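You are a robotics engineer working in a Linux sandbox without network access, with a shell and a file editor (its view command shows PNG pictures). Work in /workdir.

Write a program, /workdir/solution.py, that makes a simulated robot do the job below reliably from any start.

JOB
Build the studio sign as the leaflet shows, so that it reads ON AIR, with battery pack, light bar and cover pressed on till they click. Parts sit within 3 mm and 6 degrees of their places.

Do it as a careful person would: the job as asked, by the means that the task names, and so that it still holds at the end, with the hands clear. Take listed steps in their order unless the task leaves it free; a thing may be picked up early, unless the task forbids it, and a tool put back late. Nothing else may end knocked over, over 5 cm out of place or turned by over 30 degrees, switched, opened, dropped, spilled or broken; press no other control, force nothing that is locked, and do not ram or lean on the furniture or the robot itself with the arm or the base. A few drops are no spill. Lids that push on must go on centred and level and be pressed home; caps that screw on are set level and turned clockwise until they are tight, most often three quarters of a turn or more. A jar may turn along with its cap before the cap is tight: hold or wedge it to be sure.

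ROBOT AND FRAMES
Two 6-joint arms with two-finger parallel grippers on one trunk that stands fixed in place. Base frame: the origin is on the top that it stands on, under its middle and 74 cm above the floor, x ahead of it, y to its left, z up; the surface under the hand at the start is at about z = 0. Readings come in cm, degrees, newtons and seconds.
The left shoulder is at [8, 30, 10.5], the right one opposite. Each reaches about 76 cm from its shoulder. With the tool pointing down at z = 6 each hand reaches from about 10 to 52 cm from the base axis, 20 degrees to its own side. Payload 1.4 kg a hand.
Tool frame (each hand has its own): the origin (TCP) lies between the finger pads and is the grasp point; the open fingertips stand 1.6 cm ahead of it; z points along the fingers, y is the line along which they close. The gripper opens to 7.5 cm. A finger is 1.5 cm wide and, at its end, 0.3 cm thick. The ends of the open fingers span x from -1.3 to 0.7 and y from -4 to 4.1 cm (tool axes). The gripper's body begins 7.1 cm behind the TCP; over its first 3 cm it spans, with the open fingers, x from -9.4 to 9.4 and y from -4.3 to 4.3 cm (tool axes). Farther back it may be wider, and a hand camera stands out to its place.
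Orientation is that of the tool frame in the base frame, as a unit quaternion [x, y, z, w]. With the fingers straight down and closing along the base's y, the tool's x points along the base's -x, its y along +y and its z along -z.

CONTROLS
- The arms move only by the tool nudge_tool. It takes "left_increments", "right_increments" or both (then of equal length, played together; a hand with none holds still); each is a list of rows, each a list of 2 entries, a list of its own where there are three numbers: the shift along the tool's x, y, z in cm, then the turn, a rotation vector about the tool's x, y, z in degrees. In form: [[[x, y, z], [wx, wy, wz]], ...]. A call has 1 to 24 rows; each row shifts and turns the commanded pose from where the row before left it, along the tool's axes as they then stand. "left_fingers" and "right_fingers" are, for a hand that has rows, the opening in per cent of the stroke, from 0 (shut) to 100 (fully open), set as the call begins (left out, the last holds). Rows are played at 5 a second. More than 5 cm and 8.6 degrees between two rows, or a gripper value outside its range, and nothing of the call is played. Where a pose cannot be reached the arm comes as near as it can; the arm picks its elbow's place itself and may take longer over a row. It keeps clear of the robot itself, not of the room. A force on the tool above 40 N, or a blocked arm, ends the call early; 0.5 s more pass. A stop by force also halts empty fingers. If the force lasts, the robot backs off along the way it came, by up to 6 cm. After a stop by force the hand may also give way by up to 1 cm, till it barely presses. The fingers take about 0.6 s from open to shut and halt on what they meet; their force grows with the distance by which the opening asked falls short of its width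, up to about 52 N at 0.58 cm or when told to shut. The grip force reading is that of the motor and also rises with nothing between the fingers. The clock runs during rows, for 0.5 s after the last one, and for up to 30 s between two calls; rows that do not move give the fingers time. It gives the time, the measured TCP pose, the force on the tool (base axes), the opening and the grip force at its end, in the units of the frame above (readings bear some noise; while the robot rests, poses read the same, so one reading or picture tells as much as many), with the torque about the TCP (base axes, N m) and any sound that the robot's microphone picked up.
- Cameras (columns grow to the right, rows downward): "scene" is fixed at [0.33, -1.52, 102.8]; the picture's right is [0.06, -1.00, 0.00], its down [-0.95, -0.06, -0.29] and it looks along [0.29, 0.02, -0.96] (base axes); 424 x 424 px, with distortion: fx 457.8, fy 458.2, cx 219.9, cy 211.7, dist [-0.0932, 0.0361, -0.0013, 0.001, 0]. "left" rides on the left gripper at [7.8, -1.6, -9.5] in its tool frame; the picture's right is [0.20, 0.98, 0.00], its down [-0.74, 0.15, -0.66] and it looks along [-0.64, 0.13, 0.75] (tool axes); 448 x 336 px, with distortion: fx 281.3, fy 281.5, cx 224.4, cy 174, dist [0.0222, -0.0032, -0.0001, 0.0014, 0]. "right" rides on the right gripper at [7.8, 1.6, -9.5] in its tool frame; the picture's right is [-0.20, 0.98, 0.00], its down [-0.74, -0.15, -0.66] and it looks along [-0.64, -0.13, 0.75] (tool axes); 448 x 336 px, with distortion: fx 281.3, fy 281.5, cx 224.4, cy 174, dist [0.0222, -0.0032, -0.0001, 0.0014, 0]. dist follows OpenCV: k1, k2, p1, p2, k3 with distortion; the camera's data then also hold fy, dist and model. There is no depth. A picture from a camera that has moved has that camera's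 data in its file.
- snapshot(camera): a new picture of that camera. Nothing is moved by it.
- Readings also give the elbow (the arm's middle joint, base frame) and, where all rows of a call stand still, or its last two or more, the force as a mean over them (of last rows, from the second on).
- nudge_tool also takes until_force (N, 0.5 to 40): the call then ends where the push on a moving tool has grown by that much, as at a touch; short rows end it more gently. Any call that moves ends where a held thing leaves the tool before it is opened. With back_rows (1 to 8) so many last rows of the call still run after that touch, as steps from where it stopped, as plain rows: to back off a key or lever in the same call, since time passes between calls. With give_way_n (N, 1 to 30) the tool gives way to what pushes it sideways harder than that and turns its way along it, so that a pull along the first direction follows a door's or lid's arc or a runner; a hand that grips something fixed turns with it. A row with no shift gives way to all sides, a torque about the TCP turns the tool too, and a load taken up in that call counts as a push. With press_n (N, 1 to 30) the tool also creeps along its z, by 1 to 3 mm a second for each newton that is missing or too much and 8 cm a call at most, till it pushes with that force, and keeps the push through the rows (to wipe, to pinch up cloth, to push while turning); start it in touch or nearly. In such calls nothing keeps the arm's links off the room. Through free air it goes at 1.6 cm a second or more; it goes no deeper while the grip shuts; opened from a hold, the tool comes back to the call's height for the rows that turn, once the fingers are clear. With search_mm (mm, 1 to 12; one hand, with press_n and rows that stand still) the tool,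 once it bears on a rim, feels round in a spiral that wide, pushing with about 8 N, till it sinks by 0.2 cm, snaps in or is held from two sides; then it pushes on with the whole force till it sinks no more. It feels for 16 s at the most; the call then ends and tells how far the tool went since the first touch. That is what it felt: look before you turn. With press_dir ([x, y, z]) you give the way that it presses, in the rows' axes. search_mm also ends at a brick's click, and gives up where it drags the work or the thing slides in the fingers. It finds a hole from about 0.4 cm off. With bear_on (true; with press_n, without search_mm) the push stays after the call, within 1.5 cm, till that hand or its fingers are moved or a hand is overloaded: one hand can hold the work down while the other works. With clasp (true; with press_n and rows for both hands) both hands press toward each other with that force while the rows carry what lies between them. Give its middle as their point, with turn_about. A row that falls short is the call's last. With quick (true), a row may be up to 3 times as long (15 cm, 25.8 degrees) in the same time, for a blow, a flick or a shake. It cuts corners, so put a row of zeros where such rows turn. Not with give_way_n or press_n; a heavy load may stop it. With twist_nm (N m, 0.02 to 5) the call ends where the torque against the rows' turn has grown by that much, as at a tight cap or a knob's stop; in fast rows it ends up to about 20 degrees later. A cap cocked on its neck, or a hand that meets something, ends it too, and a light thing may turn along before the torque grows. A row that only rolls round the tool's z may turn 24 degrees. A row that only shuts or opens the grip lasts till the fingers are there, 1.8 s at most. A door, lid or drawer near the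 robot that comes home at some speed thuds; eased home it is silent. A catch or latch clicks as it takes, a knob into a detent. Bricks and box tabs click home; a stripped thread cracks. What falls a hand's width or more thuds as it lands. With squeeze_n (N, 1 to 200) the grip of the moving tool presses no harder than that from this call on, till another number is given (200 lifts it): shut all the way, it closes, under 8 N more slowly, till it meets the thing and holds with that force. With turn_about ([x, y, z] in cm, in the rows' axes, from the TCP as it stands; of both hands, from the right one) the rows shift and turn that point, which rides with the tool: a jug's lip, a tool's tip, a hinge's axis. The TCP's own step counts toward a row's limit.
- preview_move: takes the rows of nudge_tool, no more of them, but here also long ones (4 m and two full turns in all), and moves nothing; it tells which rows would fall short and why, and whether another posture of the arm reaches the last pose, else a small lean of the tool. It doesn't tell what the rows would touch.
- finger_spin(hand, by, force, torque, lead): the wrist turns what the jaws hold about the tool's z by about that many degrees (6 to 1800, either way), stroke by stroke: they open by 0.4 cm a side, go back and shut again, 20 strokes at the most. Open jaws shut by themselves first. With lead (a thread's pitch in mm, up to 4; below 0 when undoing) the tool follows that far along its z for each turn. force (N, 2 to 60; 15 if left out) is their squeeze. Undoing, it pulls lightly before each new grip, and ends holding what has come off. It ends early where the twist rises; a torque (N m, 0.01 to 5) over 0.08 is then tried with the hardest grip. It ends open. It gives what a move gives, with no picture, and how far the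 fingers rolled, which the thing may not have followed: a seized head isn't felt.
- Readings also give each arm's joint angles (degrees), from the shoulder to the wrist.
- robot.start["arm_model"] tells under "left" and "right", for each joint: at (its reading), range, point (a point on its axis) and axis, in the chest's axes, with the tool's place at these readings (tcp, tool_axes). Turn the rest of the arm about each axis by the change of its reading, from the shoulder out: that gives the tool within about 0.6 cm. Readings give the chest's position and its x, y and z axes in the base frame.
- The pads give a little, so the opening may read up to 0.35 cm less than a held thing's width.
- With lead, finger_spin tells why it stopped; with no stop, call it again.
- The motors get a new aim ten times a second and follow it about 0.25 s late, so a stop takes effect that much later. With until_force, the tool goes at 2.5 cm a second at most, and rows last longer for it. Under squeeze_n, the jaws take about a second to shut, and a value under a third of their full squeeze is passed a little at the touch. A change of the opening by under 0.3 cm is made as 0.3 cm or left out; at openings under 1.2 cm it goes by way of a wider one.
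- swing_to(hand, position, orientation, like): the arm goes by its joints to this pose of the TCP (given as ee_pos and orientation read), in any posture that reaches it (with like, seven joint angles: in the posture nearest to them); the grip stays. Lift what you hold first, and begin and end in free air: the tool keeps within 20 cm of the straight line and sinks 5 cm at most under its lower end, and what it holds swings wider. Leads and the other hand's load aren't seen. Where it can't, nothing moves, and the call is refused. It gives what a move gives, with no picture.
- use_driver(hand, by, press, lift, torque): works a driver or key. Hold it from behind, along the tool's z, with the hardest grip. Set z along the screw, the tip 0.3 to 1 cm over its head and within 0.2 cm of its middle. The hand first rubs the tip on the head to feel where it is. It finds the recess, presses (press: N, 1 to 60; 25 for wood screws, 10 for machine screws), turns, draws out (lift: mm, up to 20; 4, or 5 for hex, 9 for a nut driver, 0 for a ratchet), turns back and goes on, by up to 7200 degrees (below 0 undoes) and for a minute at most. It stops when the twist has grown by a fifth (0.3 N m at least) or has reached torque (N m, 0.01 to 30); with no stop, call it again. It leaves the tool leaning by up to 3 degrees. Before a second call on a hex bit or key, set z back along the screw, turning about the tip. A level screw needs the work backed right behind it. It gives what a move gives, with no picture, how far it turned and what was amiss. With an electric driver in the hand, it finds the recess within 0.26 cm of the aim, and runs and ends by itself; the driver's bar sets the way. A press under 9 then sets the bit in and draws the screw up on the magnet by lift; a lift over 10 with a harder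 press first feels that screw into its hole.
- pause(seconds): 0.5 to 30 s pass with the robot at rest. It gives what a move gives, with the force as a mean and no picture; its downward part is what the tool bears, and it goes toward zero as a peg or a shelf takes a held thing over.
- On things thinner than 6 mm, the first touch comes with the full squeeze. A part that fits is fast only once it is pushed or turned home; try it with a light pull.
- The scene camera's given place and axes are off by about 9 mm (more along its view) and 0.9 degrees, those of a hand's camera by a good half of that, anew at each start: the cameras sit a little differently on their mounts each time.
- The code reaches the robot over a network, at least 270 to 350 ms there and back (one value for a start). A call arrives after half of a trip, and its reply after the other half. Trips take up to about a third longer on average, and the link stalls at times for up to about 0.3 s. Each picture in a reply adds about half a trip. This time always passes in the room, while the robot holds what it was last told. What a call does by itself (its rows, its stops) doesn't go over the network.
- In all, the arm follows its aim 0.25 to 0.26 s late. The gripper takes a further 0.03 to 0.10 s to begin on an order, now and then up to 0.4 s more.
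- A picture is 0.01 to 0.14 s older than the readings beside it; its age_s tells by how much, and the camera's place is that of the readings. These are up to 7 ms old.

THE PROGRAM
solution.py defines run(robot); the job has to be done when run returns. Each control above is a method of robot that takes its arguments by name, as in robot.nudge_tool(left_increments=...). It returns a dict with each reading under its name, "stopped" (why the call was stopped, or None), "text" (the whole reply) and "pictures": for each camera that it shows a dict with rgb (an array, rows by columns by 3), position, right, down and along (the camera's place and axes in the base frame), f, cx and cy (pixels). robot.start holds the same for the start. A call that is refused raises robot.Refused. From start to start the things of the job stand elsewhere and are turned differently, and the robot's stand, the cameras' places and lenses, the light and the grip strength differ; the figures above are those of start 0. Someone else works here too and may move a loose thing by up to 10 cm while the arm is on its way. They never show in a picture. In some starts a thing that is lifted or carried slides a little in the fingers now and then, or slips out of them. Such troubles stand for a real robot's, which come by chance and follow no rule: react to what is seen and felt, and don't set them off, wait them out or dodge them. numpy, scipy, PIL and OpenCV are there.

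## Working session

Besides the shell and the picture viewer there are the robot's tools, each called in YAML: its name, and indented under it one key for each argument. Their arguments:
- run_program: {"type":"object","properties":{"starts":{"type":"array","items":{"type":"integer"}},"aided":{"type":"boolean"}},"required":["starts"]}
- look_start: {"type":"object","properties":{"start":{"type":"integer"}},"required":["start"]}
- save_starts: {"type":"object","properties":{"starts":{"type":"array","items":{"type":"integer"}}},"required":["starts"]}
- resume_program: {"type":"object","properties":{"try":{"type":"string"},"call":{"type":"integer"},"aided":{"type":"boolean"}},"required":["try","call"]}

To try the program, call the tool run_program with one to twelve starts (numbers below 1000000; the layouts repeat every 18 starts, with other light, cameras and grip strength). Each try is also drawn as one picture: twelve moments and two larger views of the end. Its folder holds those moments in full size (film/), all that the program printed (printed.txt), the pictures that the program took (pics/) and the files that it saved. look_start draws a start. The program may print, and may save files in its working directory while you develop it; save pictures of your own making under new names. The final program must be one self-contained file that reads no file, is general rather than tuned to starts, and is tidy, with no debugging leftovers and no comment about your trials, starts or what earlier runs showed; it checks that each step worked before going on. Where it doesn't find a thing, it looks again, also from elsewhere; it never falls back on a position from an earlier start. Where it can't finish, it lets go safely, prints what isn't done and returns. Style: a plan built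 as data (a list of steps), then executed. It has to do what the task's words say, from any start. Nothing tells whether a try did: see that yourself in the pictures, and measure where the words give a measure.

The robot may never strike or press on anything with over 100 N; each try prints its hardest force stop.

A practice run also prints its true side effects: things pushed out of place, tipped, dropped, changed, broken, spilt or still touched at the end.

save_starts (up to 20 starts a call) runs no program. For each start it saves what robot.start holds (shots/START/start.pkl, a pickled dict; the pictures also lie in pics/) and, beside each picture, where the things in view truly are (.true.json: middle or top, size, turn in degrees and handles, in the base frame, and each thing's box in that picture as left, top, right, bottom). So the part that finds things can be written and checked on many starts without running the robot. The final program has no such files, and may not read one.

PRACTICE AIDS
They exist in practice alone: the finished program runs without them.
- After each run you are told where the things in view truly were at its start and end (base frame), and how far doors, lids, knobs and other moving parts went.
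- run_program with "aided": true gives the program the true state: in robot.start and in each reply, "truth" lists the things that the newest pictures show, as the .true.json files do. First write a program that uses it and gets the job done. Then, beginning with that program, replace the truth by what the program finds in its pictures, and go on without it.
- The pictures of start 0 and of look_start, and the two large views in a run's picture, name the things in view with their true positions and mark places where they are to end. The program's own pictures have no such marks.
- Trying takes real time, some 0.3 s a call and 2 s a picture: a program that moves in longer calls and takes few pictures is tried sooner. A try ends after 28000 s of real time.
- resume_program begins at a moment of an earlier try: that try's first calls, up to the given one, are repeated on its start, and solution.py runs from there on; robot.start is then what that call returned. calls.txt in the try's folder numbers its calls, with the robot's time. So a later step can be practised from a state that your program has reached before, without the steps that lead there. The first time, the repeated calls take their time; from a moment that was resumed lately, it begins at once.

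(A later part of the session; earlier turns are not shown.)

```bash
cd /workdir; cat src/l_skills.py src/m_seat.py; cat dev/mk.py dev/rec.py dev/aid.py dev/mock.py
```

```text
# ---------------------------------------------------------------- handling the parts

TIPS = np.array([(-0.15, -1, 1.6), (-0.15, 1, 1.6), (0, 0, -1.0)])
RESTING_SPREAD = np.diag([0.5, 0.5, 0.15, 0.7, 0.7, 3]) ** 2


def underside(part):
    return part.shape.corners[::2]


class Hands:
    """Picks parts up, passes them on and puts them down."""

    def __init__(self, world, eyes, planner):
        self.world, self.eyes, self.planner = world, eyes, planner

    def held(self, arm):
        """The present hold as an option for the planner."""
        grasp = copy.copy(arm.grasp)
        grasp.T = inv(arm.hold)
        return Option(0, arm, grasp)

    def watcher(self, arm, place):
        """Takes the other hand to where it sees the held part come down on a place; None if it cannot get there."""
        part, other = arm.part, self.world.other(arm)
        other.fingers(STROKE)
        keep_clear = [b for h in (0, part.depth + 3) for b in arm.boxes(arm.joints(shift(0, 0, h) @ place @ inv(arm.hold)))]
        low = apply(shift(0, 0, part.depth + 0.5) @ place, underside(part))
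        points = np.vstack([low, (low + low.mean(0)) / 2, low + (0, 0, part.shape.high[2] / 2)])
        return self.eyes.go_to_see([other], points, 14 + part.shape.high[0],
                                   lambda sight: 10 * (np.abs(sight @ place[:3, 1]) - 0.7) ** 2 + 10 * (sight[:, 2] + 0.55) ** 2,
                                   [part], keep_clear)

    def check_hold(self, arm, slack, watcher=None):
        """Looks how the part sits in the hand."""
        views = [self.eyes.look(eye) for eye in (arm, watcher) if eye]
        if arm.part.tall and not watcher:
            views.append(self.eyes.scene())
        h0=arm.hold
        fit = self.eyes.measure_held(arm, views, slack)
        if fit < 0.45:
            fit = self.eyes.measure_held(arm, views, 1.2)
        print('  hold', ' '.join('%.2f'%getattr(v,'fit',0) for v in views), 'fit %.2f'%fit, untwist(arm.hold@inv(h0),h0[:3,3]), 'truth', truth_off(self.eyes.robot, arm.part, arm.pose()@arm.hold))

    def close_on(self, arm, part, grasp, place):
        """Shuts the fingers on the part; the pads centre it, the rest of its pose stays as it was."""
        arm.fingers(0)
        if not -0.45 < arm.opening - grasp.width < 0.2:
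            arm.fingers(min(STROKE, max(arm.opening, grasp.width) + RELEASE_GAP))
            return False
        off = untwist(inv(grasp.T) @ inv(place) @ arm.pose(), FINGERTIP)
        print('  closed', grasp.width, arm.opening, off)
        arm.part, arm.grasp = part, grasp
        arm.hold = grasp.between_pads(inv(arm.pose()) @ place)
        return True

    def pick_up(self, part, option):
        arm, grasp = option.arm, option.grasp
        arm.fingers(option.opening)
        self.world.travel(arm, arm.joints(self.planner.ways_in(part, grasp, part.pose, option.lean)[-1]))
        for attempt in range(3):
            place, fit = self.eyes.fit_part(part, part.pose, [self.eyes.look(arm)], RESTING_SPREAD)
            if attempt == 0: print('  pick fit %.2f' % fit, untwist(place @ inv(part.pose), apply(place, part.middle)))
            if fit < 0.3:
                part.lose(part.pose)
                raise Trouble(f"the {part.name} is not where it was")
            part.pose = place
            tools = self.planner.ways_in(part, grasp, place, option.lean)
            miss = apply(inv(tools[-1]) @ arm.pose(), FINGERTIP) - FINGERTIP
            if np.linalg.norm(miss[:2]) < 0.35:
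                break
            arm.slide(tools[-1])
        arm.slide(tools[1])
        arm.slide(tools[0], step=0.35)
        arm.settle(tools[0], TIPS, 0.15, 2)
        if not self.close_on(arm, part, grasp, place):
            arm.slide(tools[-1])
            part.lose(part.pose)
            raise Trouble(f"the fingers missed the {part.name}")
        arm.slide(shift(0, 0, LIFT) @ arm.pose(), step=0.5)

    def let_go(self, arm):
        part, grasp = arm.part, self.held(arm).grasp
        part.pose = arm.pose() @ arm.hold
        arm.part = None
        arm.fingers(min(STROKE, grasp.width + RELEASE_GAP))
        arm.slide(arm.pose() @ shift(0, 0, -stand_off(part, grasp)), step=0.5)

    def set_down(self, arm, place):
        part = arm.part
        self.world.travel(arm, arm.joints(shift(0, 0, LIFT) @ place @ inv(arm.hold)))
        self.check_hold(arm, 0.4)
        arm.slide(shift(0, 0, 0.8) @ place @ inv(arm.hold))
        arm.slide(shift(0, 0, -0.2) @ place @ inv(arm.hold), step=0.2, touching=True)
        print('  down', untwist(arm.pose() @ arm.hold @ inv(place), place[:3, 3]))
        self.let_go(arm)

    def hand_over(self, giver, place, option):
        part, taker = giver.part, option.arm
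        taker.fingers(min(STROKE, option.grasp.width + APPROACH_GAP))
        self.world.travel(giver, giver.joints(place @ inv(giver.hold)))
        self.check_hold(giver, 0.4)
        place = giver.pose() @ giver.hold
        self.world.travel(taker, taker.joints(self.planner.ways_in(part, option.grasp, place)[-1]), False)
        for attempt in range(3):
            view = self.eyes.look(taker)
            place, fit = self.eyes.fit_part(part, giver.pose() @ giver.hold, [view], np.diag([0.4, 0.4, 0.4, 1, 1, 1]) ** 2)
            print('  hand-over fit %.2f' % fit, untwist(place @ inv(giver.pose() @ giver.hold), apply(place, part.middle)))
            tools = self.planner.ways_in(part, option.grasp, place)
            miss = apply(inv(tools[-1]) @ taker.pose(), FINGERTIP) - FINGERTIP
            if np.linalg.norm(miss[:2]) < 0.35:
                break
            taker.slide(tools[-1])
        taker.slide(tools[1])
        taker.slide(tools[0], step=0.35)
        taker.settle(tools[0], TIPS, 0.15, 2)
        if not self.close_on(taker, part, option.grasp, place):
            taker.slide(tools[-1])
            raise Trouble(f"the fingers missed the {part.name}")
        self.let_go(giver)

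    def bring(self, part):
        """Takes the part, by as many transfers as it needs, into a hand that can seat it."""
        for transfer in range(6):
            arm = next((arm for arm in self.world.arms.values() if arm.part is part), None)
            if arm is None:
                self.eyes.locate(part)
                picks = self.planner.picks(part, part.pose)
                move = self.planner.next_move(part, picks)
                self.pick_up(part, next(p for p in picks if (p.arm, p.grasp) == (move.arm, move.grasp)))
                continue
            move = self.planner.next_move(part, [self.held(arm)])
            print(part.name, arm.side, move.move, round(move.cost, 1), arm.grasp.T[:3, 2], arm.reply['t'])
            if move.move == "seat":
                return arm, move.seat
            if move.move == "set down":
                self.set_down(arm, move.place)
            else:
                self.hand_over(arm, move.place, move.taker)
        raise Trouble(f"the {part.name} could not be brought to its place")


# ---------------------------------------------------------------- fitting the parts into the sign

HOVER, ENTERED, CAPTURE, FLEX = 0.5, 0.6, 0.12, 0.017
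DIPS, ENTRIES, PRESSES = 9, 3, (15, 21, 27, 31)
REACHES = (0.25, 0.3, 0.35, 0.4, 0.45, 0.5, 0.55, 0.6)
ZIGZAG = [reach * (-1) ** k * Y for k, reach in enumerate(REACHES)]
STAR = [reach * rot(Z, 153 * k) @ Y for k, reach in enumerate(np.repeat(REACHES[:5], 2))]


def wiggle(force):
    """A push straight down that sways round a little, to help a part down its lead-in."""
    return [-Z * force * 0.6] + [force * (0.3 * rot(Z, turn) @ X - Z) for turn in range(0, 576, 72)] + [-Z * force]


def captured(landings, holes, blur):
    return 1 / (1 + np.exp(np.minimum(30, (cdist(landings, holes, "chebyshev") - CAPTURE) / blur)))


class Opening:
    """The opening for a held part. Both ends of the part's underside are given as offsets from its rim, the first end first."""

    def __init__(self, arm, seat, end):
        self.arm, half = arm, arm.part.shape.high[0]
        self.turn = np.eye(4) if end > 0 else HALF_TURN
        self.rim = shift(0, 0, arm.part.depth) @ seat @ self.turn
        self.marks = np.array([(half, 0, 0), (-half, 0, 0)])

    def point(self, end):
        return apply(self.arm.hold @ self.turn, self.marks[end])

    def ends(self):
        return apply(inv(self.rim) @ self.arm.pose() @ self.arm.hold @ self.turn, self.marks) - self.marks

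    def tool(self, ends):
        first, second = self.marks + ends
        along = unit(first - second)
        across = unit(np.cross(Z, along))
        place = pose(np.column_stack([along, across, np.cross(along, across)]), (first + second) / 2)
        return self.rim @ place @ self.turn @ inv(self.arm.hold)

    def sinks(self):
        """Tells whether a short part has gone in; one that stands in the lead-in is helped by a push."""
        depth = -self.ends()[:, 2].mean()
        for force, least in ((5, -1), (10, -0.08)):
            if least < depth < 0.45:
                self.arm.push(self.arm.hold[:3, 3], wiggle(force))
                depth = -self.ends()[:, 2].mean() - FLEX * force
                print('       push', force, '%.2f' % depth)  #DBG
        return depth > 0.35

    def dip(self):
        """Dips a short part onto the rim, each time where the opening is now most likely to be, until it goes in."""
        holes = lattice(*[np.arange(-0.6, 0.61, 0.06)] * 2, [0])
        chances, correction = np.exp(-0.5 * (holes ** 2).sum(1) / 0.16 ** 2), np.zeros(3)
        for _ in range(DIPS):
            aim = holes[(captured(holes, holes, 0.05) @ chances).argmax()]
            self.arm.slide(*[self.tool(aim + correction + h * Z) for h in (1.0, 0.7, -0.65)], step=0.3, touching=True)
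            landing = self.ends().mean(0) * (1, 1, 0)
            print('     dip', aim[:2], self.ends().ravel())  #DBG
            if self.sinks():
                return np.abs(self.ends().mean(0)[:2]).max() < 0.7
            chances *= 1 - 0.7 * captured([landing], holes, 0.03)[0]
            correction = np.clip(correction - 0.6 * (landing - aim), -0.5, 0.5)
            self.arm.relax()
        return False

    def rub(self, hover, end, strokes, holding=(0, 0, 0)):
        """Bears on the rim with one end of a long part and rubs about until it sinks in; gives how deep it is then.

        Meanwhile the first end can be kept where it is by a holding force.
        """
        arm, point = self.arm, self.point(end)
        weight, steady = arm.bias_for(point, -Z), arm.bias_for(self.point(0), self.rim[:3, :3] @ holding)
        softness = -arm.jacobian(point)[2] @ weight
        most = min(5, 2 / softness, (40 if arm.part.tall else 28) / np.linalg.norm(arm.pose()[:2, :3] @ point))
        force, windup, trim, searched = min(3, most, 0.75 / softness), 0.4, np.zeros((2, 3)), (strokes is STAR, 1, 0)
        aim = hover.copy()
        aim[end, 2] = -0.1
        arm.slide(self.tool(hover), step=0.25, touching=True)
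        arm.slide(self.tool(hover), start=self.tool(hover), bias=steady)
        arm.slide(self.tool(aim), start=self.tool(hover), step=0.2, bias=steady + weight * force)
        for stroke in [*strokes, None]:
            depth, miss = -self.ends()[end, 2], self.ends() - aim
            print('     rub', end, self.ends().ravel(), 'w %.2f F %.1f' % (windup, force), trim.ravel())  #DBG
            if abs(miss[end, 1]) > 0.95 or end and miss[0, 0] > 0.55:
                return -math.inf
            if depth > min(ENTERED, 0.55 * arm.part.depth) or stroke is None:
                return depth if abs(miss[end, 1]) < 0.6 else -math.inf
            if end:
                trim[:, 2] = np.maximum(-1, trim[:, 2] - 0.7 * np.maximum(0, miss[:, 2] - 0.3))
            elif strokes is ZIGZAG:
                trim[:, 0] = np.clip(trim[0, 0] - 0.5 * miss[0, 0], -0.5, 0.3)
            way = unit((stroke - miss[end]) * searched + 0.01 * stroke)
            goal, force = aim + trim, min(most, 1.2 * force)
            goal[end] += stroke + windup * way - max(0, depth) * Z
            arm.slide(self.tool(goal), step=0.22, bias=steady + weight * force)
            short = (stroke - (self.ends() - aim)[end]) * searched
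            windup = np.clip(windup + 0.5 * short @ way, 0, 1.3)
            trim[end] += 0.5 * short


class Fitter:
    """Brings a held part into its opening and presses it home."""

    def __init__(self, world, hands):
        self.world, self.hands = world, hands

    def height(self, arm, seat):
        """How far the highest corner of the held part's underside is above its seat."""
        return apply(arm.pose() @ arm.hold, underside(arm.part))[:, 2].max() - seat[2, 3]

    def enter(self, arm, seat, watcher):
        """Brings the part a little way into its opening: a short part at once, a long one end by end."""
        part = arm.part
        in_slot = part.long and not part.on_pins
        first = np.outer((HOVER, HOVER + part.long + 0.9 * part.tall), Z) - in_slot * (0.35 - 0.2 * part.tall) * X
        opening = max((Opening(arm, seat, end) for end in (1, -1)),
                      key=lambda o: min(6, leeway(arm.joints(o.tool(first)))) - np.linalg.norm(o.point(0)) / 10)
        arm.slide(opening.tool(first + 0.5 * Z), step=0.5)
        self.hands.check_hold(arm, 0.15, watcher)
        if not part.long:
            return opening.dip()
        if opening.rub(first, 0, ZIGZAG if in_slot else STAR) < 0.4:
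            return False
        found = opening.ends()[0] * (part.on_pins, 1, 0) + 0.1 * in_slot * X
        second = found + np.outer((-min(1.2, 0.8 * part.depth), HOVER + 0.2), Z)
        if part.tall:
            return opening.rub(second, 1, ZIGZAG, 2 * X) > 0.4
        return opening.rub(second, 1, ZIGZAG, in_slot * X - 1.3 * Z) > 0.1

    def lower(self, arm, seat):
        """Runs a tall part down between its rails; tells whether it got to the bottom."""
        for level in (5.5, 3, 1.5, -0.3):
            arm.slide(shift(0, 0, level) @ seat @ inv(arm.hold), step=0.45, touching=True)
            print('   lower', level, '%.2f' % self.height(arm, seat))  #DBG
            if self.height(arm, seat) > max(level, 0) + 1.2:
                return False
        return True

    def press_home(self, arm, seat):
        """Presses the part down, harder each time, until it clicks or, if it has no catch, stands on its seat."""
        part = arm.part
        for force in PRESSES if part.clicks else (5, 9):
            if not arm.clicked:
                arm.push(arm.hold[:3, 3], [-Z * force * share for share in (0.7, 0.9, 1, 1)] if part.clicks else wiggle(force))
                print('   press', force, arm.clicked, '%.2f' % self.height(arm, seat), arm.reply[arm.side + '_force'])  #DBG
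                if arm.hitch or not part.clicks and self.height(arm, seat) < 0.2:
                    break
        home = arm.clicked if part.clicks else self.height(arm, seat) < 0.55
        arm.relax()
        return home

    def seat(self, arm, seat):
        """Seats the held part and lets go of it; a part that will not go in is lifted clear again."""
        part = arm.part
        self.world.travel(arm, arm.joints(shift(0, 0, part.depth + 2.5) @ seat @ inv(arm.hold)))
        watcher = self.hands.watcher(arm, seat) if part.tall else None
        self.hands.check_hold(arm, 0.5, watcher)
        arm.clicked = False
        for _ in range(ENTRIES):
            entered = self.enter(arm, seat, watcher) or arm.clicked
            print('  entered', entered, arm.reply['t'])  #DBG
            if entered and (not part.tall or self.lower(arm, seat)) and self.press_home(arm, seat):
                self.hands.let_go(arm)
                part.pose = seat
                return
            arm.slide(shift(0, 0, part.depth + 1.8 - self.height(arm, seat)) @ arm.pose(), step=0.4)
            self.hands.check_hold(arm, 0.5, watcher)
        raise Trouble(f"the {part.name} did not go into its place")
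"""python3 dev/mk.py experiment [checkpoint.pkl ...]"""
import sys,glob,base64,zlib,pickle
s=''.join(open(f).read() for f in sorted(glob.glob('/workdir/src/*.py')))
if len(sys.argv)>1:
    s+=open('/workdir/dev/rec.py').read()
    for f in sys.argv[1].split(','):
        if f: s+=open(f'/workdir/dev/{f}.py').read()
    cps=[pickle.load(open(f,'rb')) for f in sys.argv[2:]]
    s+=f"\nimport base64,zlib\nCPS=pickle.loads(zlib.decompress(base64.b64decode({base64.b64encode(zlib.compress(pickle.dumps(cps)))!r})))\n"
    s+="def pick_cp(robot): return min(CPS,key=lambda d:sum(np.abs(np.delete(robot.start[s+'_joint angles'],2)-d['arms'][s]['q']).sum() for s in SIDE))\n"
    print('calls',[(f,d['n']) for f,d in zip(sys.argv[2:],cps)])
open('/workdir/solution.py','w').write(s)

# ---- development only
import pickle,time,sys
np.set_printoptions(precision=2,suppress=True,linewidth=200)
_n=[0]
_View_init=View.__init__
def _init(self,picture,camera):
    _View_init(self,picture,camera);self.picture=picture
View.__init__=_init
def keep(view,tag,**more):
    d=dict(picture=view.picture,T=view.T,free=np.packbits(view.free),tag=tag,fit=getattr(view,'fit',0),**more)
    pickle.dump(d,open(f'v{_n[0]:03d}.pkl','wb'));_n[0]+=1
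_log=open('log.txt','w',buffering=1);_print=print
def print(*a,**k): _print(*a,file=_log,**k)
class Counted:
    def __init__(s,robot,n=0): s.robot=robot;s.n=n;s.start=robot.start;s.Refused=robot.Refused;s.last=robot.start
    def __getattr__(s,k):
        f=getattr(s.robot,k)
        def g(**a):
            r=f(**a);s.n+=1;s.last=r
            odd=[l for l in r.get('text','').split('\n') if l.strip() and not l.startswith(('t:','left_','right_','chest ','left joints allow','right joints allow','truth','stops so far','stopped in'))]
            if (odd or r.get('stopped')) and k!='snapshot': print('    !',s.n,(r.get('stopped') or '')[:110],[o[:150] for o in odd])
            return r
        return g
_look=Eyes.look
def _rec_look(self,arm):
    v=_look(self,arm)
    keep(v,'look',side=arm.side,call=getattr(self.robot,'n',0),parts={p.name:p.pose for p in self.world.standing()},held={a.part.name:a.pose()@a.hold for a in self.world.arms.values() if a.part})
    return v
Eyes.look=_rec_look
def checkpoint(robot,w,e,tag,**more):
    d=dict(n=robot.n,cal=w.calibration.__dict__,scene=e.scene_pose,sur=w.surroundings,more=more,parts={p.name:(p.pose,p.seated) for p in w.parts.values()},
      arms={s:dict(mount=a.mount,q=a.q,lead=a.lead,heading=a.heading,hold=a.hold,opening=a.opening,part=a.part and a.part.name,grasp=a.grasp and a.grasp.__dict__) for s,a in w.arms.items()})
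    pickle.dump(d,open(f'cp_{tag}.pkl','wb'));print('checkpoint',tag,robot.n)
def restore(robot,w,e,d):
    robot.n=d['n'];w.calibration.__dict__.update(d['cal']);e.scene_pose=d['scene'];w.surroundings=d['sur']
    for n,(P,s) in d['parts'].items(): w.parts[n].pose,w.parts[n].seated=P,s
    for s,x in d['arms'].items():
        a=w.arms[s];a.__dict__.update(x);a.part=w.parts.get(x['part'])
        if x['grasp']: a.grasp=Grasp.__new__(Grasp);a.grasp.__dict__.update(x['grasp'])
    return d['more']

_follow=Arm.follow;_moves=open('moves.txt','w',buffering=1)
def _rec_follow(self,postures,*a,**k):
    q0,h0,l0=self.q,self.heading,self.lead;r=_follow(self,postures,*a,**k);R=self.reply;s=self.side
    _moves.write(repr([self.robot.n if hasattr(self.robot,'n') else 0,s,len(postures),int(k.get('touching',0))]+[np.round(x,3).tolist() for x in (q0,postures[-1],self.q,h0,self.heading,l0,self.lead,R[s+'_force'],R[s+'_wrist_torque'])])+'\n');return r
Arm.follow=_rec_follow
def describe(g): return f"| {g.part.name.split()[-1]} up{g.T[2,:3].round(2)} m{g.merit:.1f} e{g.edges:.2f} c{g.colour:.2f} s{g.shown:.2f}"
NAMES={'battery pack':'battery pack','light bar':'light bar',**{'letter '+c:c.lower()+'-shaped letter' for c in 'ONRIA'},'red panel':'red panel','cover':'sign cover'}
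def make_parts(): return [battery_pack(),light_bar()]+[letter(c) for c in 'ONRIA']+[red_panel(),sign_cover()]
def truth_poses(part,t,b):
    ce=np.array(t['centre'])-b
    if t['tilt']<45: Rs=[rot(Z,t['yaw']+k)@rot(X,s*t['tilt']) for k in(0,180) for s in ((1,-1) if t['tilt']>1 else (1,))]
    else: Rs=[rot(Z,t['yaw']+k)@rot(X,90+s*(t['tilt']-90))@rot(Z,m) for k in(0,180) for m in(0,180) for s in ((1,-1) if t['tilt']>92 else (1,))]
    return [pose(R,ce)@shift(-part.middle) for R in Rs]
def surroundings(y): return [box((-.2,y-21.2,0),(15,y+21.2,30),pose(rot(Y,27),(16,0,0))),box((36,-150,0),(50,150,100)),box((7.3,37,0),(18,120,7.5)),box((14,52,0),(40,120,28)),box((-16,-62,0),(14,-38,15))]
TRUTH={}
def note_truth(r):
    for t in r.get('truth',[]): TRUTH[t['name']]=t
def aided_locate(self,part):
    w=self.world;note_truth(self.robot.snapshot(camera='scene'));b=np.array(TRUTH['blue work board']['centre'])*(1,1,0)
    P=truth_poses(part,TRUTH[NAMES[part.name]],b)
    if part.pose is None: part.known=0
    if getattr(part,'known',0):
        T=min(P,key=lambda T:gap(T,part.pose)[1]);print('  locate: belief vs truth',untwist(part.pose@inv(T),T[:3,3]))
        if gap(T,part.pose)[0]<1: return
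    part.pose=P[0];part.known=1
    if len(P)==2 and len(part.seats)==2: return
    n=P[0][:3,1] if abs(P[0][2,1])<.5 else P[0][:3,2]
    arm=self.go_to_see(list(w.arms.values()),apply(P[0],part.shape.corners),24 if part.shape.high[0]>5 else 16,lambda s:8*(np.abs(s@n)-.7)**2*3,[part])
    v=self.look(arm)
    def led(T):
        if 'bar' not in part.name or T[:3,2]@unit(v.T[:3,3]-T[:3,3])<.15: return 0
        c=v.lookup(v.rgb,v.project(apply(T,lattice(np.arange(-8.8,9,1.6),[0],[2.2]))));y=np.median((c[:,1]-c[:,2])/c.sum(1));print('  led',y);return .3 if y>.06 else -.3
    R=sorted(((T,f+led(T)) for T,f in (self.fit_part(part,T,[v],RESTING_SPREAD*(4 if 'panel' in part.name else 1)) for T in P)),key=lambda r:-r[1]);print('  locate',part.name,np.array([r[1] for r in R]));part.pose=R[0][0]
Eyes.locate=aided_locate
def setup(robot,cp=None):
    robot=Counted(robot);w=World(robot);e=Eyes(robot,w);pl=Planner(w);h=Hands(w,e,pl)
    w.parts={p.name:p for p in make_parts()}
    if cp:
        more=restore(robot,w,e,cp);TRUTH.update(more['truth']);return robot,w,e,pl,h,more
    note_truth(robot.start)
    for arm in w.arms.values():
        arm.sweep([arm.q,np.array([0,12,70,84,90,0.]),np.array([0,-20,96,80,90,0.]),PARKED]);print('mount',e.calibrate_mount(arm))
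    e.find_site();note_truth(robot.last);b=np.array(TRUTH['blue work board']['centre'])*(1,1,0)
    w.surroundings=surroundings(TRUTH['studio sign leaflet']['centre'][1]-b[1] if 'studio sign leaflet' in TRUTH else 0)
    for p in w.parts.values():
        if NAMES[p.name] in TRUTH: p.pose=truth_poses(p,TRUTH[NAMES[p.name]],b)[0]
    pts=lattice((-11,-2),(-10,10),[3.2])
    for side,s in SIDE.items():
        arm=w.arms[side]
        for az,dist,dy in ((-60,34,0),(10,28,8)):
            d=rot(Z,az*s)@rot(Y,55)@X
            if e.go_to_see([arm],pts+(0,dy*s,0),dist,lambda s:8*(1-s@d)): print('cal %.2f'%e.look(arm).fit)
    return robot,w,e,pl,h,{}
def truth_off(robot,part,T):
    note_truth(robot.last);t=TRUTH[NAMES[part.name]];b=np.array(TRUTH['blue work board']['centre'])*(1,1,0)
    return str(np.array(t['centre'])-b-apply(T,part.middle))+f" {t['yaw']} {t['tilt']}"
"""kinematic stand-in: python3 dev/mock.py starts..."""
import sys,os,time,pickle,traceback;sys.path.insert(0,'/workdir/dev')
from lay import things
os.makedirs('/tmp/mock%d'%os.getpid(),exist_ok=True);os.chdir('/tmp/mock%d'%os.getpid())
exec(open('/workdir/solution.py').read())
VERB=os.environ.get('V')
def print(*a,**k):
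    if VERB or str(a[0]).startswith('TROUBLE') or 'no observer' in str(a[0]): _print(*a,**k)
keep=lambda *a,**k:None
Arm.band=lambda s:np.zeros(6);BACKLASH=np.zeros(6)
class Mock:
    class Refused(Exception): pass
    def __init__(s,n):
        s.start=pickle.load(open(f'/workdir/shots/{n}/start.pkl','rb'));s.truth=list(things(n).values());s.start['truth']=s.truth
        s.T={h:forward(h,np.delete(s.start[h+'_joint angles'],2))[0] for h in SIDE};s.open={h:7.5 for h in SIDE};s.t=0;s.pics=0;s.calls=0;s.width=0
    def reply(s):
        r=dict(t=round(s.t),stopped=None,text='',heard='snap',truth=s.truth)
        for h,T in s.T.items():
            q=inverse(h,T);assert leeway(q)>-4,(h,q)
            r.update({h+'_joint angles':np.insert(q,2,0),h+'_ee_pos':T[:3,3],h+'_orientation':Rotation.from_matrix(T[:3,:3]).as_quat(),h+'_opening':s.open[h],h+'_force':[0,0,0],h+'_wrist_torque':[0,0,0],h+'_finger_force':0})
        return r
    def nudge_tool(s,**k):
        s.calls+=1
        for h in SIDE:
            rows=k.get(h+'_increments',[]);assert len(rows)<=24;s.t+=.2*len(rows)+.45
            for a,b in rows: assert np.linalg.norm(a)<=5 and np.linalg.norm(b)<=8.6;s.T[h]=s.T[h]@pose(from_rotvec(b),a)
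            if h+'_fingers' in k: s.open[h]=k[h+'_fingers']*.075 or s.width
        return s.reply()
    def snapshot(s,camera): s.pics+=1;s.t+=.3;return dict(truth=s.truth)
class V0: fit=1
def look(self,arm):
    self.robot.snapshot(camera=arm.side);c=self.world.calibration;c.learn(arm.side,arm.q,arm.pose()[:3,3],np.eye(6)*100,np.zeros(6));return V0()
Eyes.look=look;Eyes.calibrate_mount=lambda s,a:1;Eyes.fit_part=lambda s,p,T,v,c:(T,1)
Eyes.scene=lambda s:V0()
def find_site(s): s.world.calibration.stand=shift(-np.array(TRUTH['blue work board']['centre'])*(1,1,0))
Eyes.find_site=find_site
_close=Hands.close_on
def close_on(s,arm,part,grasp,place): M.width=grasp.width;return _close(s,arm,part,grasp,place)
Hands.close_on=close_on
def locate(s,part):
    if part.pose is None: raise Trouble('unknown '+part.name)
    if not hasattr(part,'known'):
        P=truth_poses(part,TRUTH[NAMES[part.name]],np.array(TRUTH['blue work board']['centre'])*(1,1,0));part.pose=P[RNG.integers(len(P))];part.known=1
Eyes.locate=locate
for n in sys.argv[1:]:
    n=int(n);RNG=np.random.default_rng(n);M=Mock(n%18);TRUTH.clear();t=time.time()
    try: run(M)
    except Exception: _print(traceback.format_exc()[-700:])
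    _print('start',n,'t',round(M.t),'calls',M.calls,'pics',M.pics,'cpu',round(time.time()-t),flush=True)
```

```bash
cd /workdir; cat dev/ft.py dev/ds.py dev/common.py dev/sv.py dev/lay.py dev/e10.py dev/e9.py; python3 dev/lay.py | head -150
```

```text
"""offline test of the finder"""
import sys;A=sys.argv[1:];sys.argv=['x']
exec(open('/workdir/dev/ds.py').read());exec(open('/workdir/dev/rec.py').read().split('\n')[-2])
DS=pickle.load(open('/workdir/dev/ds.pkl','rb'))
class R0: start=pickle.load(open('/workdir/shots/0/start.pkl','rb'))
def world(r):
    V=views(r);tr=V[0].truth;b=np.array(tr['blue work board']['centre'])*(1,1,0);w=World(R0());w.calibration.stand=shift(-b);w.parts=PARTS
    for p in PARTS.values(): p.lose(None)
    e=Eyes(None,w);f=Finder(w,e);f.find_leaflet(V[0])
    for v in V: f.study(v,[])
    return V,tr,b,w,e,f
if A and A[0]=='id':
  rng=np.random.default_rng(0);out=[]
  for r in list(DS)[int(A[1])::2]:
    V,tr,b,w,e,f=world(r)
    for i,(n,f0,T0) in DS[r].items():
        if (A[2] in n)==(len(A)>3): continue
        v=V[i];t=time.time();spot=np.array(tr[NAMES[n]]['centre'])-b+rng.normal(size=3)*.7
        parts=[p for p in PARTS.values() if p.name==n or 'letter' in n and 'letter' in p.name]
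        g,h=f.identify(v,parts,spot);ok=g.part.name==n and g.part.apart(g.T,T0)<1.2;dec=g.sound() and g.shown>.5 and g.merit-h.merit>CLEAR_LEAD
        print(r[4:],i,n[-5:],'%.2f'%f0,'OK ' if ok else 'BAD','dec' if dec else '---','%.2f'%g.part.apart(g.T,T0),describe(g),describe(h),'%.1fs'%(time.time()-t),flush=True)
if A and A[0]=='sc':
  for r in list(DS):
    V,tr,b,w,e,f=world(r);v=V[0];print(r,'leaflet',w.surroundings[-1][0][1,3],w.surroundings[-1][1][1])
    for names in (['red panel'],['cover'],['light bar'],['battery pack'],['letter '+c for c in 'ONRIA']):
        t=time.time();G=f.sightings(v,[PARTS[n] for n in names]);l=''
        for g in G:
            c=apply(g.T,g.part.middle);n=min([n for n in PARTS if NAMES[n] in tr],key=lambda n:np.linalg.norm(np.array(tr[NAMES[n]]['centre'])-b-c));d=np.linalg.norm(np.array(tr[NAMES[n]]['centre'])-b-c)
            l+=f" [{n.split()[-1][:3] if d<4 else c.round()} d{d:.1f} m{g.merit:.0f} c{g.colour:.1f}]"
        print('  ',names[0],l,'%.1fs'%(time.time()-t))
        if len(names)==1 and G: G[0].part.pose=G[0].T
"""dataset with part poses fitted from the truth"""
__name__='x';exec(open('/workdir/dev/plantest.py').read())
PARTS={p.name:p for p in make_parts()}
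def build():
    out={}
    for r in ['009_start4']+RUNS:
        V=views(r);tr=V[0].truth;b=np.array(tr['blue work board']['centre'])*(1,1,0);poses={}
        for n,p in PARTS.items():
            vs=[v for v in V if v.tag==NAMES[n]]
            if NAMES[n] not in tr or not vs: continue
            res=[]
            for T in truth_poses(p,tr[NAMES[n]],b):
                fs=[]
                for v in vs:
                    m,_,f=match_edges(lambda m:edge_samples([v],p.shape,T,[(SITE,np.eye(4))],m),apply(T,p.middle),np.diag([.5,.5,.3,1.5,1.5,2])**2)
                    fs.append((f.mean(),m@T))
                res.append(fs)
            best=max(res,key=lambda fs:sum(f for f,_ in fs))
            for v,(f,T) in zip(vs,best): poses[V.index(v)]=(n,f,T)
            print(r,n,[np.round([f for f,_ in fs],2).tolist() for fs in res][:4],flush=True)
        out[r]=poses
    pickle.dump(out,open('/workdir/dev/ds.pkl','wb'))
if len(sys.argv)>1 and sys.argv[1]=='build': build()
import sys,time;sys.path.insert(0,'/workdir/dev')
from mont import *
import os
for f in sorted(os.listdir('/workdir/src')):
    if f[0] in os.environ.get('MODS','abcdefghijklmnopqrstuvwxyz'): exec(open(f'/workdir/src/{f}').read())
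from scipy.optimize import least_squares
np.set_printoptions(precision=2,suppress=True,linewidth=200)
def overlay(v,items,s=2,box=None,col=(255,255,0),g=1.3):
    im=(255*np.clip(v.rgb/255,0,1)**(1/g)).astype(np.uint8);im[~v.free]//=2
    x0,y0,x1,y1=box or (0,0,*v.size)
    im=cv2.warpAffine(im,np.array([[s,0,-s*x0],[0,s,-s*y0]],float),(int((x1-x0)*s),int((y1-y0)*s)),flags=cv2.INTER_CUBIC)
    for k,(sh,T) in enumerate(items):
        i=visible_edges(v,sh,T,[o for j,o in enumerate(items) if j!=k])
        for p in v.project(apply(T,sh.points[i])): cv2.circle(im,tuple(np.rint((p-(x0,y0))*s*4).astype(int)),3 if s<3 else 5,col,-1,cv2.LINE_AA,2)
    return im
def views(run):
    out=[]
    for f in sorted(glob.glob(f'/workdir/runs/{run}/v*.pkl')):
        d=pickle.load(open(f,'rb'));v=View(d['picture'],d.get('side','scene'));v.__dict__.update({k:x for k,x in d.items() if k!='free'})
        v.free=np.unpackbits(d['free'])[:v.size[0]*v.size[1]].reshape(v.size[::-1])>0;out.append(v)
    return out
RUNS=sorted(os.path.basename(d) for d in glob.glob('/workdir/runs/010*'))
__name__='x';exec(open('/workdir/dev/plantest.py').read())
PARTS={p.name:p for p in make_parts()}
V=views(sys.argv[1]);sc=float(sys.argv[2]);cols=int(sys.argv[3]);ims=[]
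for i in sys.argv[4:]:
    v=V[int(i)];it=[(SITE,np.eye(4))]+[(PARTS[n].shape,T) for n,T in {**getattr(v,'parts',{}),**getattr(v,'held',{})}.items()]
    im=overlay(v,it,sc);cv2.putText(im,f"{i} {getattr(v,'side','')} c{getattr(v,'call',0)} {v.fit:.2f}",(4,18),0,.6,(0,255,255),2);ims.append(im)
mont(ims,cols,'/workdir/v/m.png')
import json,glob
def things(s):
    out={}
    for c in('scene','left','right'):
        for t in json.load(open(f'/workdir/shots/{s}/pics/000_{c}.true.json'))['things']: out.setdefault(t['name'],t)
    return out
if __name__=='__main__':
  for s in range(18):
    T=things(s);b=T['blue work board']['centre']
    l=f'{s:2d} B{b[0]:.0f},{b[1]:.0f} '
    for n,k in[('O','o-shaped letter'),('N','n-shaped letter'),('A','a-shaped letter'),('I','i-shaped letter'),('R','r-shaped letter'),('bar','light bar'),('bat','battery pack')]:
        t=T.get(k)
        l+=f"{n}:?? " if not t else f"{n}({t['centre'][0]:.0f},{t['centre'][1]:.0f},{t['centre'][2]:.1f} y{t['yaw']:.0f} t{t['tilt']}) "
    for k in('red panel','sign cover'):
        t=T.get(k); l+= '?' if not t else f"[{t['centre'][0]-b[0]:.1f},{t['centre'][1]-b[1]:.1f} y{t['yaw']:.0f} t{t['tilt']}]"
    print(l)
def run(robot):
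    robot,w,e,pl,h,more=setup(robot);f=Fitter(w,e,h);rng=np.random.default_rng(5)
    f.checkpoint=lambda arm,seat:None
    def disturb(arm):
        P=arm.pose()@arm.hold;d=rng.normal(size=6)*(.12,.12,0,0,0,.5)*f.noise;print('   imposed',d[[0,1,5]]);arm.hold=inv(arm.pose())@twist(d,P[:3,3])@P
    f.disturb=disturb
    for name in ['battery pack','light bar','red panel','cover']:
      part=w.parts[name];print('==',name)
      for again in range(3):
        try:
            arm,seat=h.bring(part)
            w.travel(arm, arm.joints(shift(0, 0, part.depth + 2.5) @ seat @ inv(arm.hold)))
            watcher = h.watcher(arm, seat) if part.tall else None
            h.check_hold(arm, 0.5, watcher)
            checkpoint(robot,w,e,name.split()[-1],truth=TRUTH,seat=seat,side=arm.side,name=name)
            n=1+part.tall+part.on_pins
            for k in range(n+3):
                f.noise=k<n;t=arm.reply['t']
                ok=f.enter(arm,seat,watcher);f.debug(arm,seat,f'TRIAL {k} {ok} {arm.reply["t"]-t:.0f}s',True)
                if ok and k>=n: break
                arm.slide(shift(0,0,part.depth+1.5-f.height(arm,seat))@arm.pose(),step=.4)
            else: return
            arm.clicked=False
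            if part.tall: f.lower(arm,seat)
            f.press(arm, arm.hold[:3, 3], PRESSES if part.clicks else (5,))
            h.let_go(arm);part.pose=seat;f.eyes.look(arm);print('  result',arm.clicked,truth_off(robot,part,seat));break
        except Trouble as x: print('TROUBLE',x)
      else: return
def run(robot):
    robot,w,e,pl,h,more=setup(robot);f=Fitter(w,e,h)
    f.checkpoint=lambda arm,seat:checkpoint(robot,w,e,arm.part.name.split()[-1],truth=TRUTH,seat=seat,side=arm.side,name=arm.part.name)
    for name in ['battery pack','light bar','red panel','cover']:
        part=w.parts[name];print('==',name)
        for k in range(2):
          try: f.seat(*h.bring(part));break
          except Trouble as x: print('TROUBLE',x)
        else: return
 0 B36,-4 O(22,17,3.5 y-174 t0) N(43,28,3.5 y75 t0) A(54,28,0.6 y126 t91) I(55,22,0.6 y104 t91) R(27,23,3.5 y-134 t0) bar(42,4,1.3 y-61 t90) bat(48,-17,2.0 y-110 t0) [0.0,-18.3 y0 t3][0.0,-29.5 y0 t0]
 1 B36,-4 O(20,12,2.9 y88 t0) N(54,29,0.6 y114 t91) A(50,21,3.5 y132 t0) I(44,28,3.5 y130 t0) R(27,35,0.6 y146 t91) bar(40,0,1.7 y-90 t0) bat(45,3,2.0 y155 t0) [0.0,-18.3 y0 t3][0.0,-29.5 y0 t0]
 2 B36,-4 O(29,13,3.5 y90 t0) N(36,18,3.5 y-90 t0) A(40,24,3.5 y177 t0) I(39,38,1.4 y-88 t98) R(31,26,3.5 y41 t0) bar(42,5,1.3 y63 t90) bat(35,-27,2.0 y91 t0) [0.0,-18.3 y0 t3][0.0,-29.5 y0 t0]
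 3 B36,-4 O(17,16,2.9 y151 t0) N(49,29,3.5 y85 t0) A(40,22,3.5 y131 t0) I(34,35,0.6 y-154 t91) R(17,25,0.6 y77 t91) bar(46,8,1.3 y-83 t90) bat(44,-7,2.0 y-116 t0) [0.0,-18.3 y0 t3][0.0,-29.5 y0 t0]
 4 B36,-14 O(18,-6,0.6 y136 t91) N(50,20,3.5 y-39 t0) A(40,10,3.5 y175 t0) I(45,8,3.5 y-85 t0) R(21,11,3.5 y46 t0) bar(42,-20,1.3 y108 t90) bat(43,-8,2.0 y10 t0) [0.0,-18.3 y0 t3][0.0,-29.5 y0 t0]
 5 B36,-4 O(14,15,2.9 y-79 t0) N(36,18,3.5 y-90 t0) A(48,29,3.5 y-61 t0) I(39,18,3.5 y77 t0) R(31,26,3.5 y77 t0) bar(40,0,1.7 y-90 t0) bat(46,6,2.0 y175 t0) [0.0,-18.3 y0 t3][0.0,-29.5 y0 t0]
 6 B36,-24 O(32,-6,3.5 y153 t0) N(41,4,3.5 y-99 t0) A(48,3,3.5 y33 t0) I(36,7,3.5 y-90 t0) R(12,6,2.9 y94 t0) bar(45,-17,1.3 y110 t90) bat(43,-37,2.0 y78 t0) [0.0,-18.3 y0 t3][0.0,-29.5 y0 t0]
 7 B36,-9 O(18,-4,2.9 y-59 t0) N(36,13,3.5 y-90 t0) A(53,21,0.6 y-137 t91) I(39,21,3.5 y7 t0) R(18,14,2.9 y-144 t0) bar(43,-4,1.3 y-102 t90) bat(46,-18,2.0 y166 t0) [0.0,-18.3 y0 t3][0.0,-29.5 y0 t0]
 8 B36,-24 O(17,-15,2.9 y64 t0) N(41,-1,3.5 y158 t0) A(43,7,3.5 y135 t0) I(50,8,3.5 y78 t0) R(8,5,2.9 y-160 t0) bar(44,-18,1.3 y100 t90) bat(47,-31,2.0 y-8 t0) [0.0,-18.3 y0 t3][0.0,-29.5 y0 t0]
 9 B36,-4 O(18,3,2.9 y101 t0) N(36,18,3.5 y-90 t0) A(55,26,1.1 y-3 t106) I(39,25,3.5 y-62 t0) R(18,16,0.9 y147 t94) bar(43,3,1.3 y77 t90) bat(44,-13,2.0 y-64 t0) [0.0,-18.3 y0 t3][0.0,-29.5 y0 t0]
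10 B36,-9 O(31,8,3.5 y38 t0) N(44,22,3.5 y-25 t0) A(56,22,0.6 y84 t91) I(49,24,3.5 y-68 t0) R(18,24,2.9 y-83 t0) bar(41,-1,1.3 y69 t90) bat(49,-17,2.0 y-1 t0) [0.0,-18.3 y0 t3][0.0,-29.5 y0 t0]
11 B36,-24 O(29,-6,3.5 y-147 t0) N(50,10,3.5 y9 t0) A(40,2,3.5 y45 t0) I(50,4,3.5 y-128 t0) R(13,5,2.9 y-36 t0) bar(40,-28,1.3 y-101 t90) bat(46,-25,2.0 y-81 t0) [0.0,-18.3 y0 t3][0.0,-29.5 y0 t0]
12 B36,6 O(24,23,3.5 y42 t0) N(53,33,0.6 y-76 t91) A(44,40,3.5 y162 t0) I(40,28,3.5 y-40 t0) R(14,46,2.9 y130 t0) bar(45,1,1.3 y98 t90) bat(37,-17,2.0 y-138 t0) [0.0,-18.3 y0 t3][0.0,-29.5 y0 t0]
13 B36,-4 O(31,19,3.5 y38 t0) N(48,29,3.5 y148 t0) A(47,22,3.5 y59 t0) I(39,30,3.5 y-55 t0) R(26,34,2.9 y144 t0) bar(46,-0,1.3 y-90 t90) bat:?? [0.0,-18.3 y0 t3][0.0,-29.5 y0 t0]
14 B30,-9 O(13,-6,0.9 y-42 t94) N(49,20,0.6 y-113 t91) A(44,15,3.5 y-167 t0) I(32,30,0.6 y23 t91) R(25,23,3.5 y-153 t0) bar(39,3,1.3 y109 t90) bat(42,-12,2.0 y146 t0) [0.0,-18.3 y0 t3][0.0,-29.5 y0 t0]
15 B30,-9 O(18,12,3.5 y-15 t0) N(49,23,0.6 y106 t91) A(34,30,0.6 y180 t91) I(36,17,3.5 y-3 t0) R(25,16,3.5 y82 t0) bar(42,-12,1.3 y-92 t90) bat(35,-10,2.0 y-145 t0) [0.0,-18.3 y0 t3][0.0,-29.5 y0 t0]
16 B36,-4 O(23,13,3.5 y149 t0) N(40,29,3.5 y-129 t0) A(46,18,3.5 y81 t0) I(36,22,3.5 y25 t0) R:?? bar(46,3,1.3 y81 t90) bat(43,-12,2.0 y-132 t0) [0.0,-18.3 y0 t3][0.0,-29.5 y0 t0]
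17 B30,-9 O(24,9,3.5 y-9 t0) N(41,20,3.5 y167 t0) A(44,15,3.5 y25 t0) I(30,19,3.5 y2 t0) R(7,14,2.9 y161 t0) bar(36,-7,1.3 y96 t90) bat(42,2,2.0 y-99 t0) [0.0,-18.3 y0 t3][0.0,-29.5 y0 t0]
```

View /workdir/start0/pics/000_scene.png

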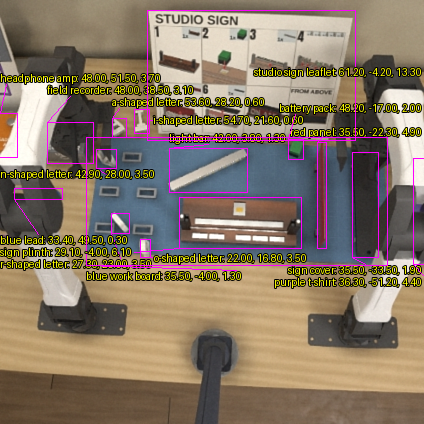

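```bash
cd /workdir; cat dev/plantest.py; ls runs | tr '\n' ' '; ls runs/028*| head -30; tail -60 runs/028_start*/log.txt | cut -c1-170 | tail -80
```

```text
exec(open('/workdir/dev/common.py').read())
from lay import things
NAMES={'battery pack':'battery pack','light bar':'light bar',**{'letter '+c:c.lower()+'-shaped letter' for c in 'ONRIA'},'red panel':'red panel','cover':'sign cover'}
def make_parts(): return [battery_pack(),light_bar()]+[letter(c) for c in 'ONRIA']+[red_panel(),sign_cover()]
def truth_poses(part,t,b):
    ce=np.array(t['centre'])-b
    if t['tilt']<45: Rs=[rot(Z,t['yaw']+k) for k in(0,180)]
    else: Rs=[rot(Z,t['yaw']+k)@rot(X,90+s*(t['tilt']-90))@rot(Z,m) for k in(0,180) for m in(0,180) for s in ((1,-1) if t['tilt']>92 else (1,))]
    return [pose(R,ce)@shift(-part.middle) for R in Rs]
def surroundings(y): return [box((-.2,y-21.5,0),(15,y+21.5,30),pose(rot(Y,27),(16,0,0))),box((36,-150,0),(50,150,100)),box((7.3,37,0),(18,120,7.5)),box((14,52,0),(40,120,28)),box((-16,-62,0),(14,-37,15))]
if __name__=='__main__':
  class R: pass
  for s in map(int,sys.argv[1:]):
    r=R();r.start=pickle.load(open(f'/workdir/shots/{s}/start.pkl','rb'));w=World(r);tr=things(s);b=np.array(tr['blue work board']['centre'])*(1,1,0)
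    w.calibration.stand=shift(-b);w.surroundings=surroundings(tr['studio sign leaflet']['centre'][1]-b[1] if 'studio sign leaflet' in tr else 0)
    for p in make_parts():
        if NAMES[p.name] in tr: P=truth_poses(p,tr[NAMES[p.name]],b);p.pose=P[np.random.default_rng(s).integers(len(P))];w.parts[p.name]=p
    pl=Planner(w);line=f'{s}: '
    for p in w.parts.values():
        t=time.time();line+=p.name.split()[-1]+'['
        try:
            holds=pl.picks(p,p.pose)
            for k in range(5):
                m=pl.next_move(p,holds);line+=f"{m.arm.side[0]}{m.grasp.width:.1f}{m.move[:3]}{m.cost:.0f} "
                if m.move=='seat': break
                if m.move=='set down': p.pose=m.place;holds=pl.picks(p,p.pose)
                else: holds=[Option(0,m.taker.arm,m.taker.grasp)]
        except Trouble as x: line+=f'FAIL({len(holds)}) '
        p.pose=p.seats[0];line+=f'{time.time()-t:.0f}s] '
    print(line,flush=True)
002_start1 003_start0 004_start0 005_start0 006_start0 007_start0 007_start1 008_start0 008_start1 009_start4 010_start1 010_start12 010_start14 010_start15 010_start2 010_start3 010_start8 010_start9 011_start3 011_start4 012_start3 012_start4 013_start1 013_start14 013_start3 013_start6 014_start1 014_start14 014_start3 014_start6 015_start3 016_start1 016_start6 017_start1 017_start12 017_start3 017_start6 018_start1 018_start12 018_start3 018_start6 019_start1 019_start12 019_start3 019_start6 020_start12 020_start14 020_start4 020_start6 021_start6 022_start6 023_start6 024_start6 025_start6 026_start1 027_start3 028_start11 028_start15 028_start2 028_start7 runs/028_start11:
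calls.txt
cp_bar.pkl
cp_cover.pkl
cp_pack.pkl
cp_panel.pkl
film
film.png
log.txt
moves.txt
pics
printed.txt
solution.py
v000.pkl
v001.pkl
v002.pkl
v003.pkl
v004.pkl
v005.pkl
v006.pkl
v007.pkl
v008.pkl
v009.pkl
v010.pkl
v011.pkl
v012.pkl
v013.pkl
v014.pkl
v015.pkl
v016.pkltail: option used in invalid context -- 6
```

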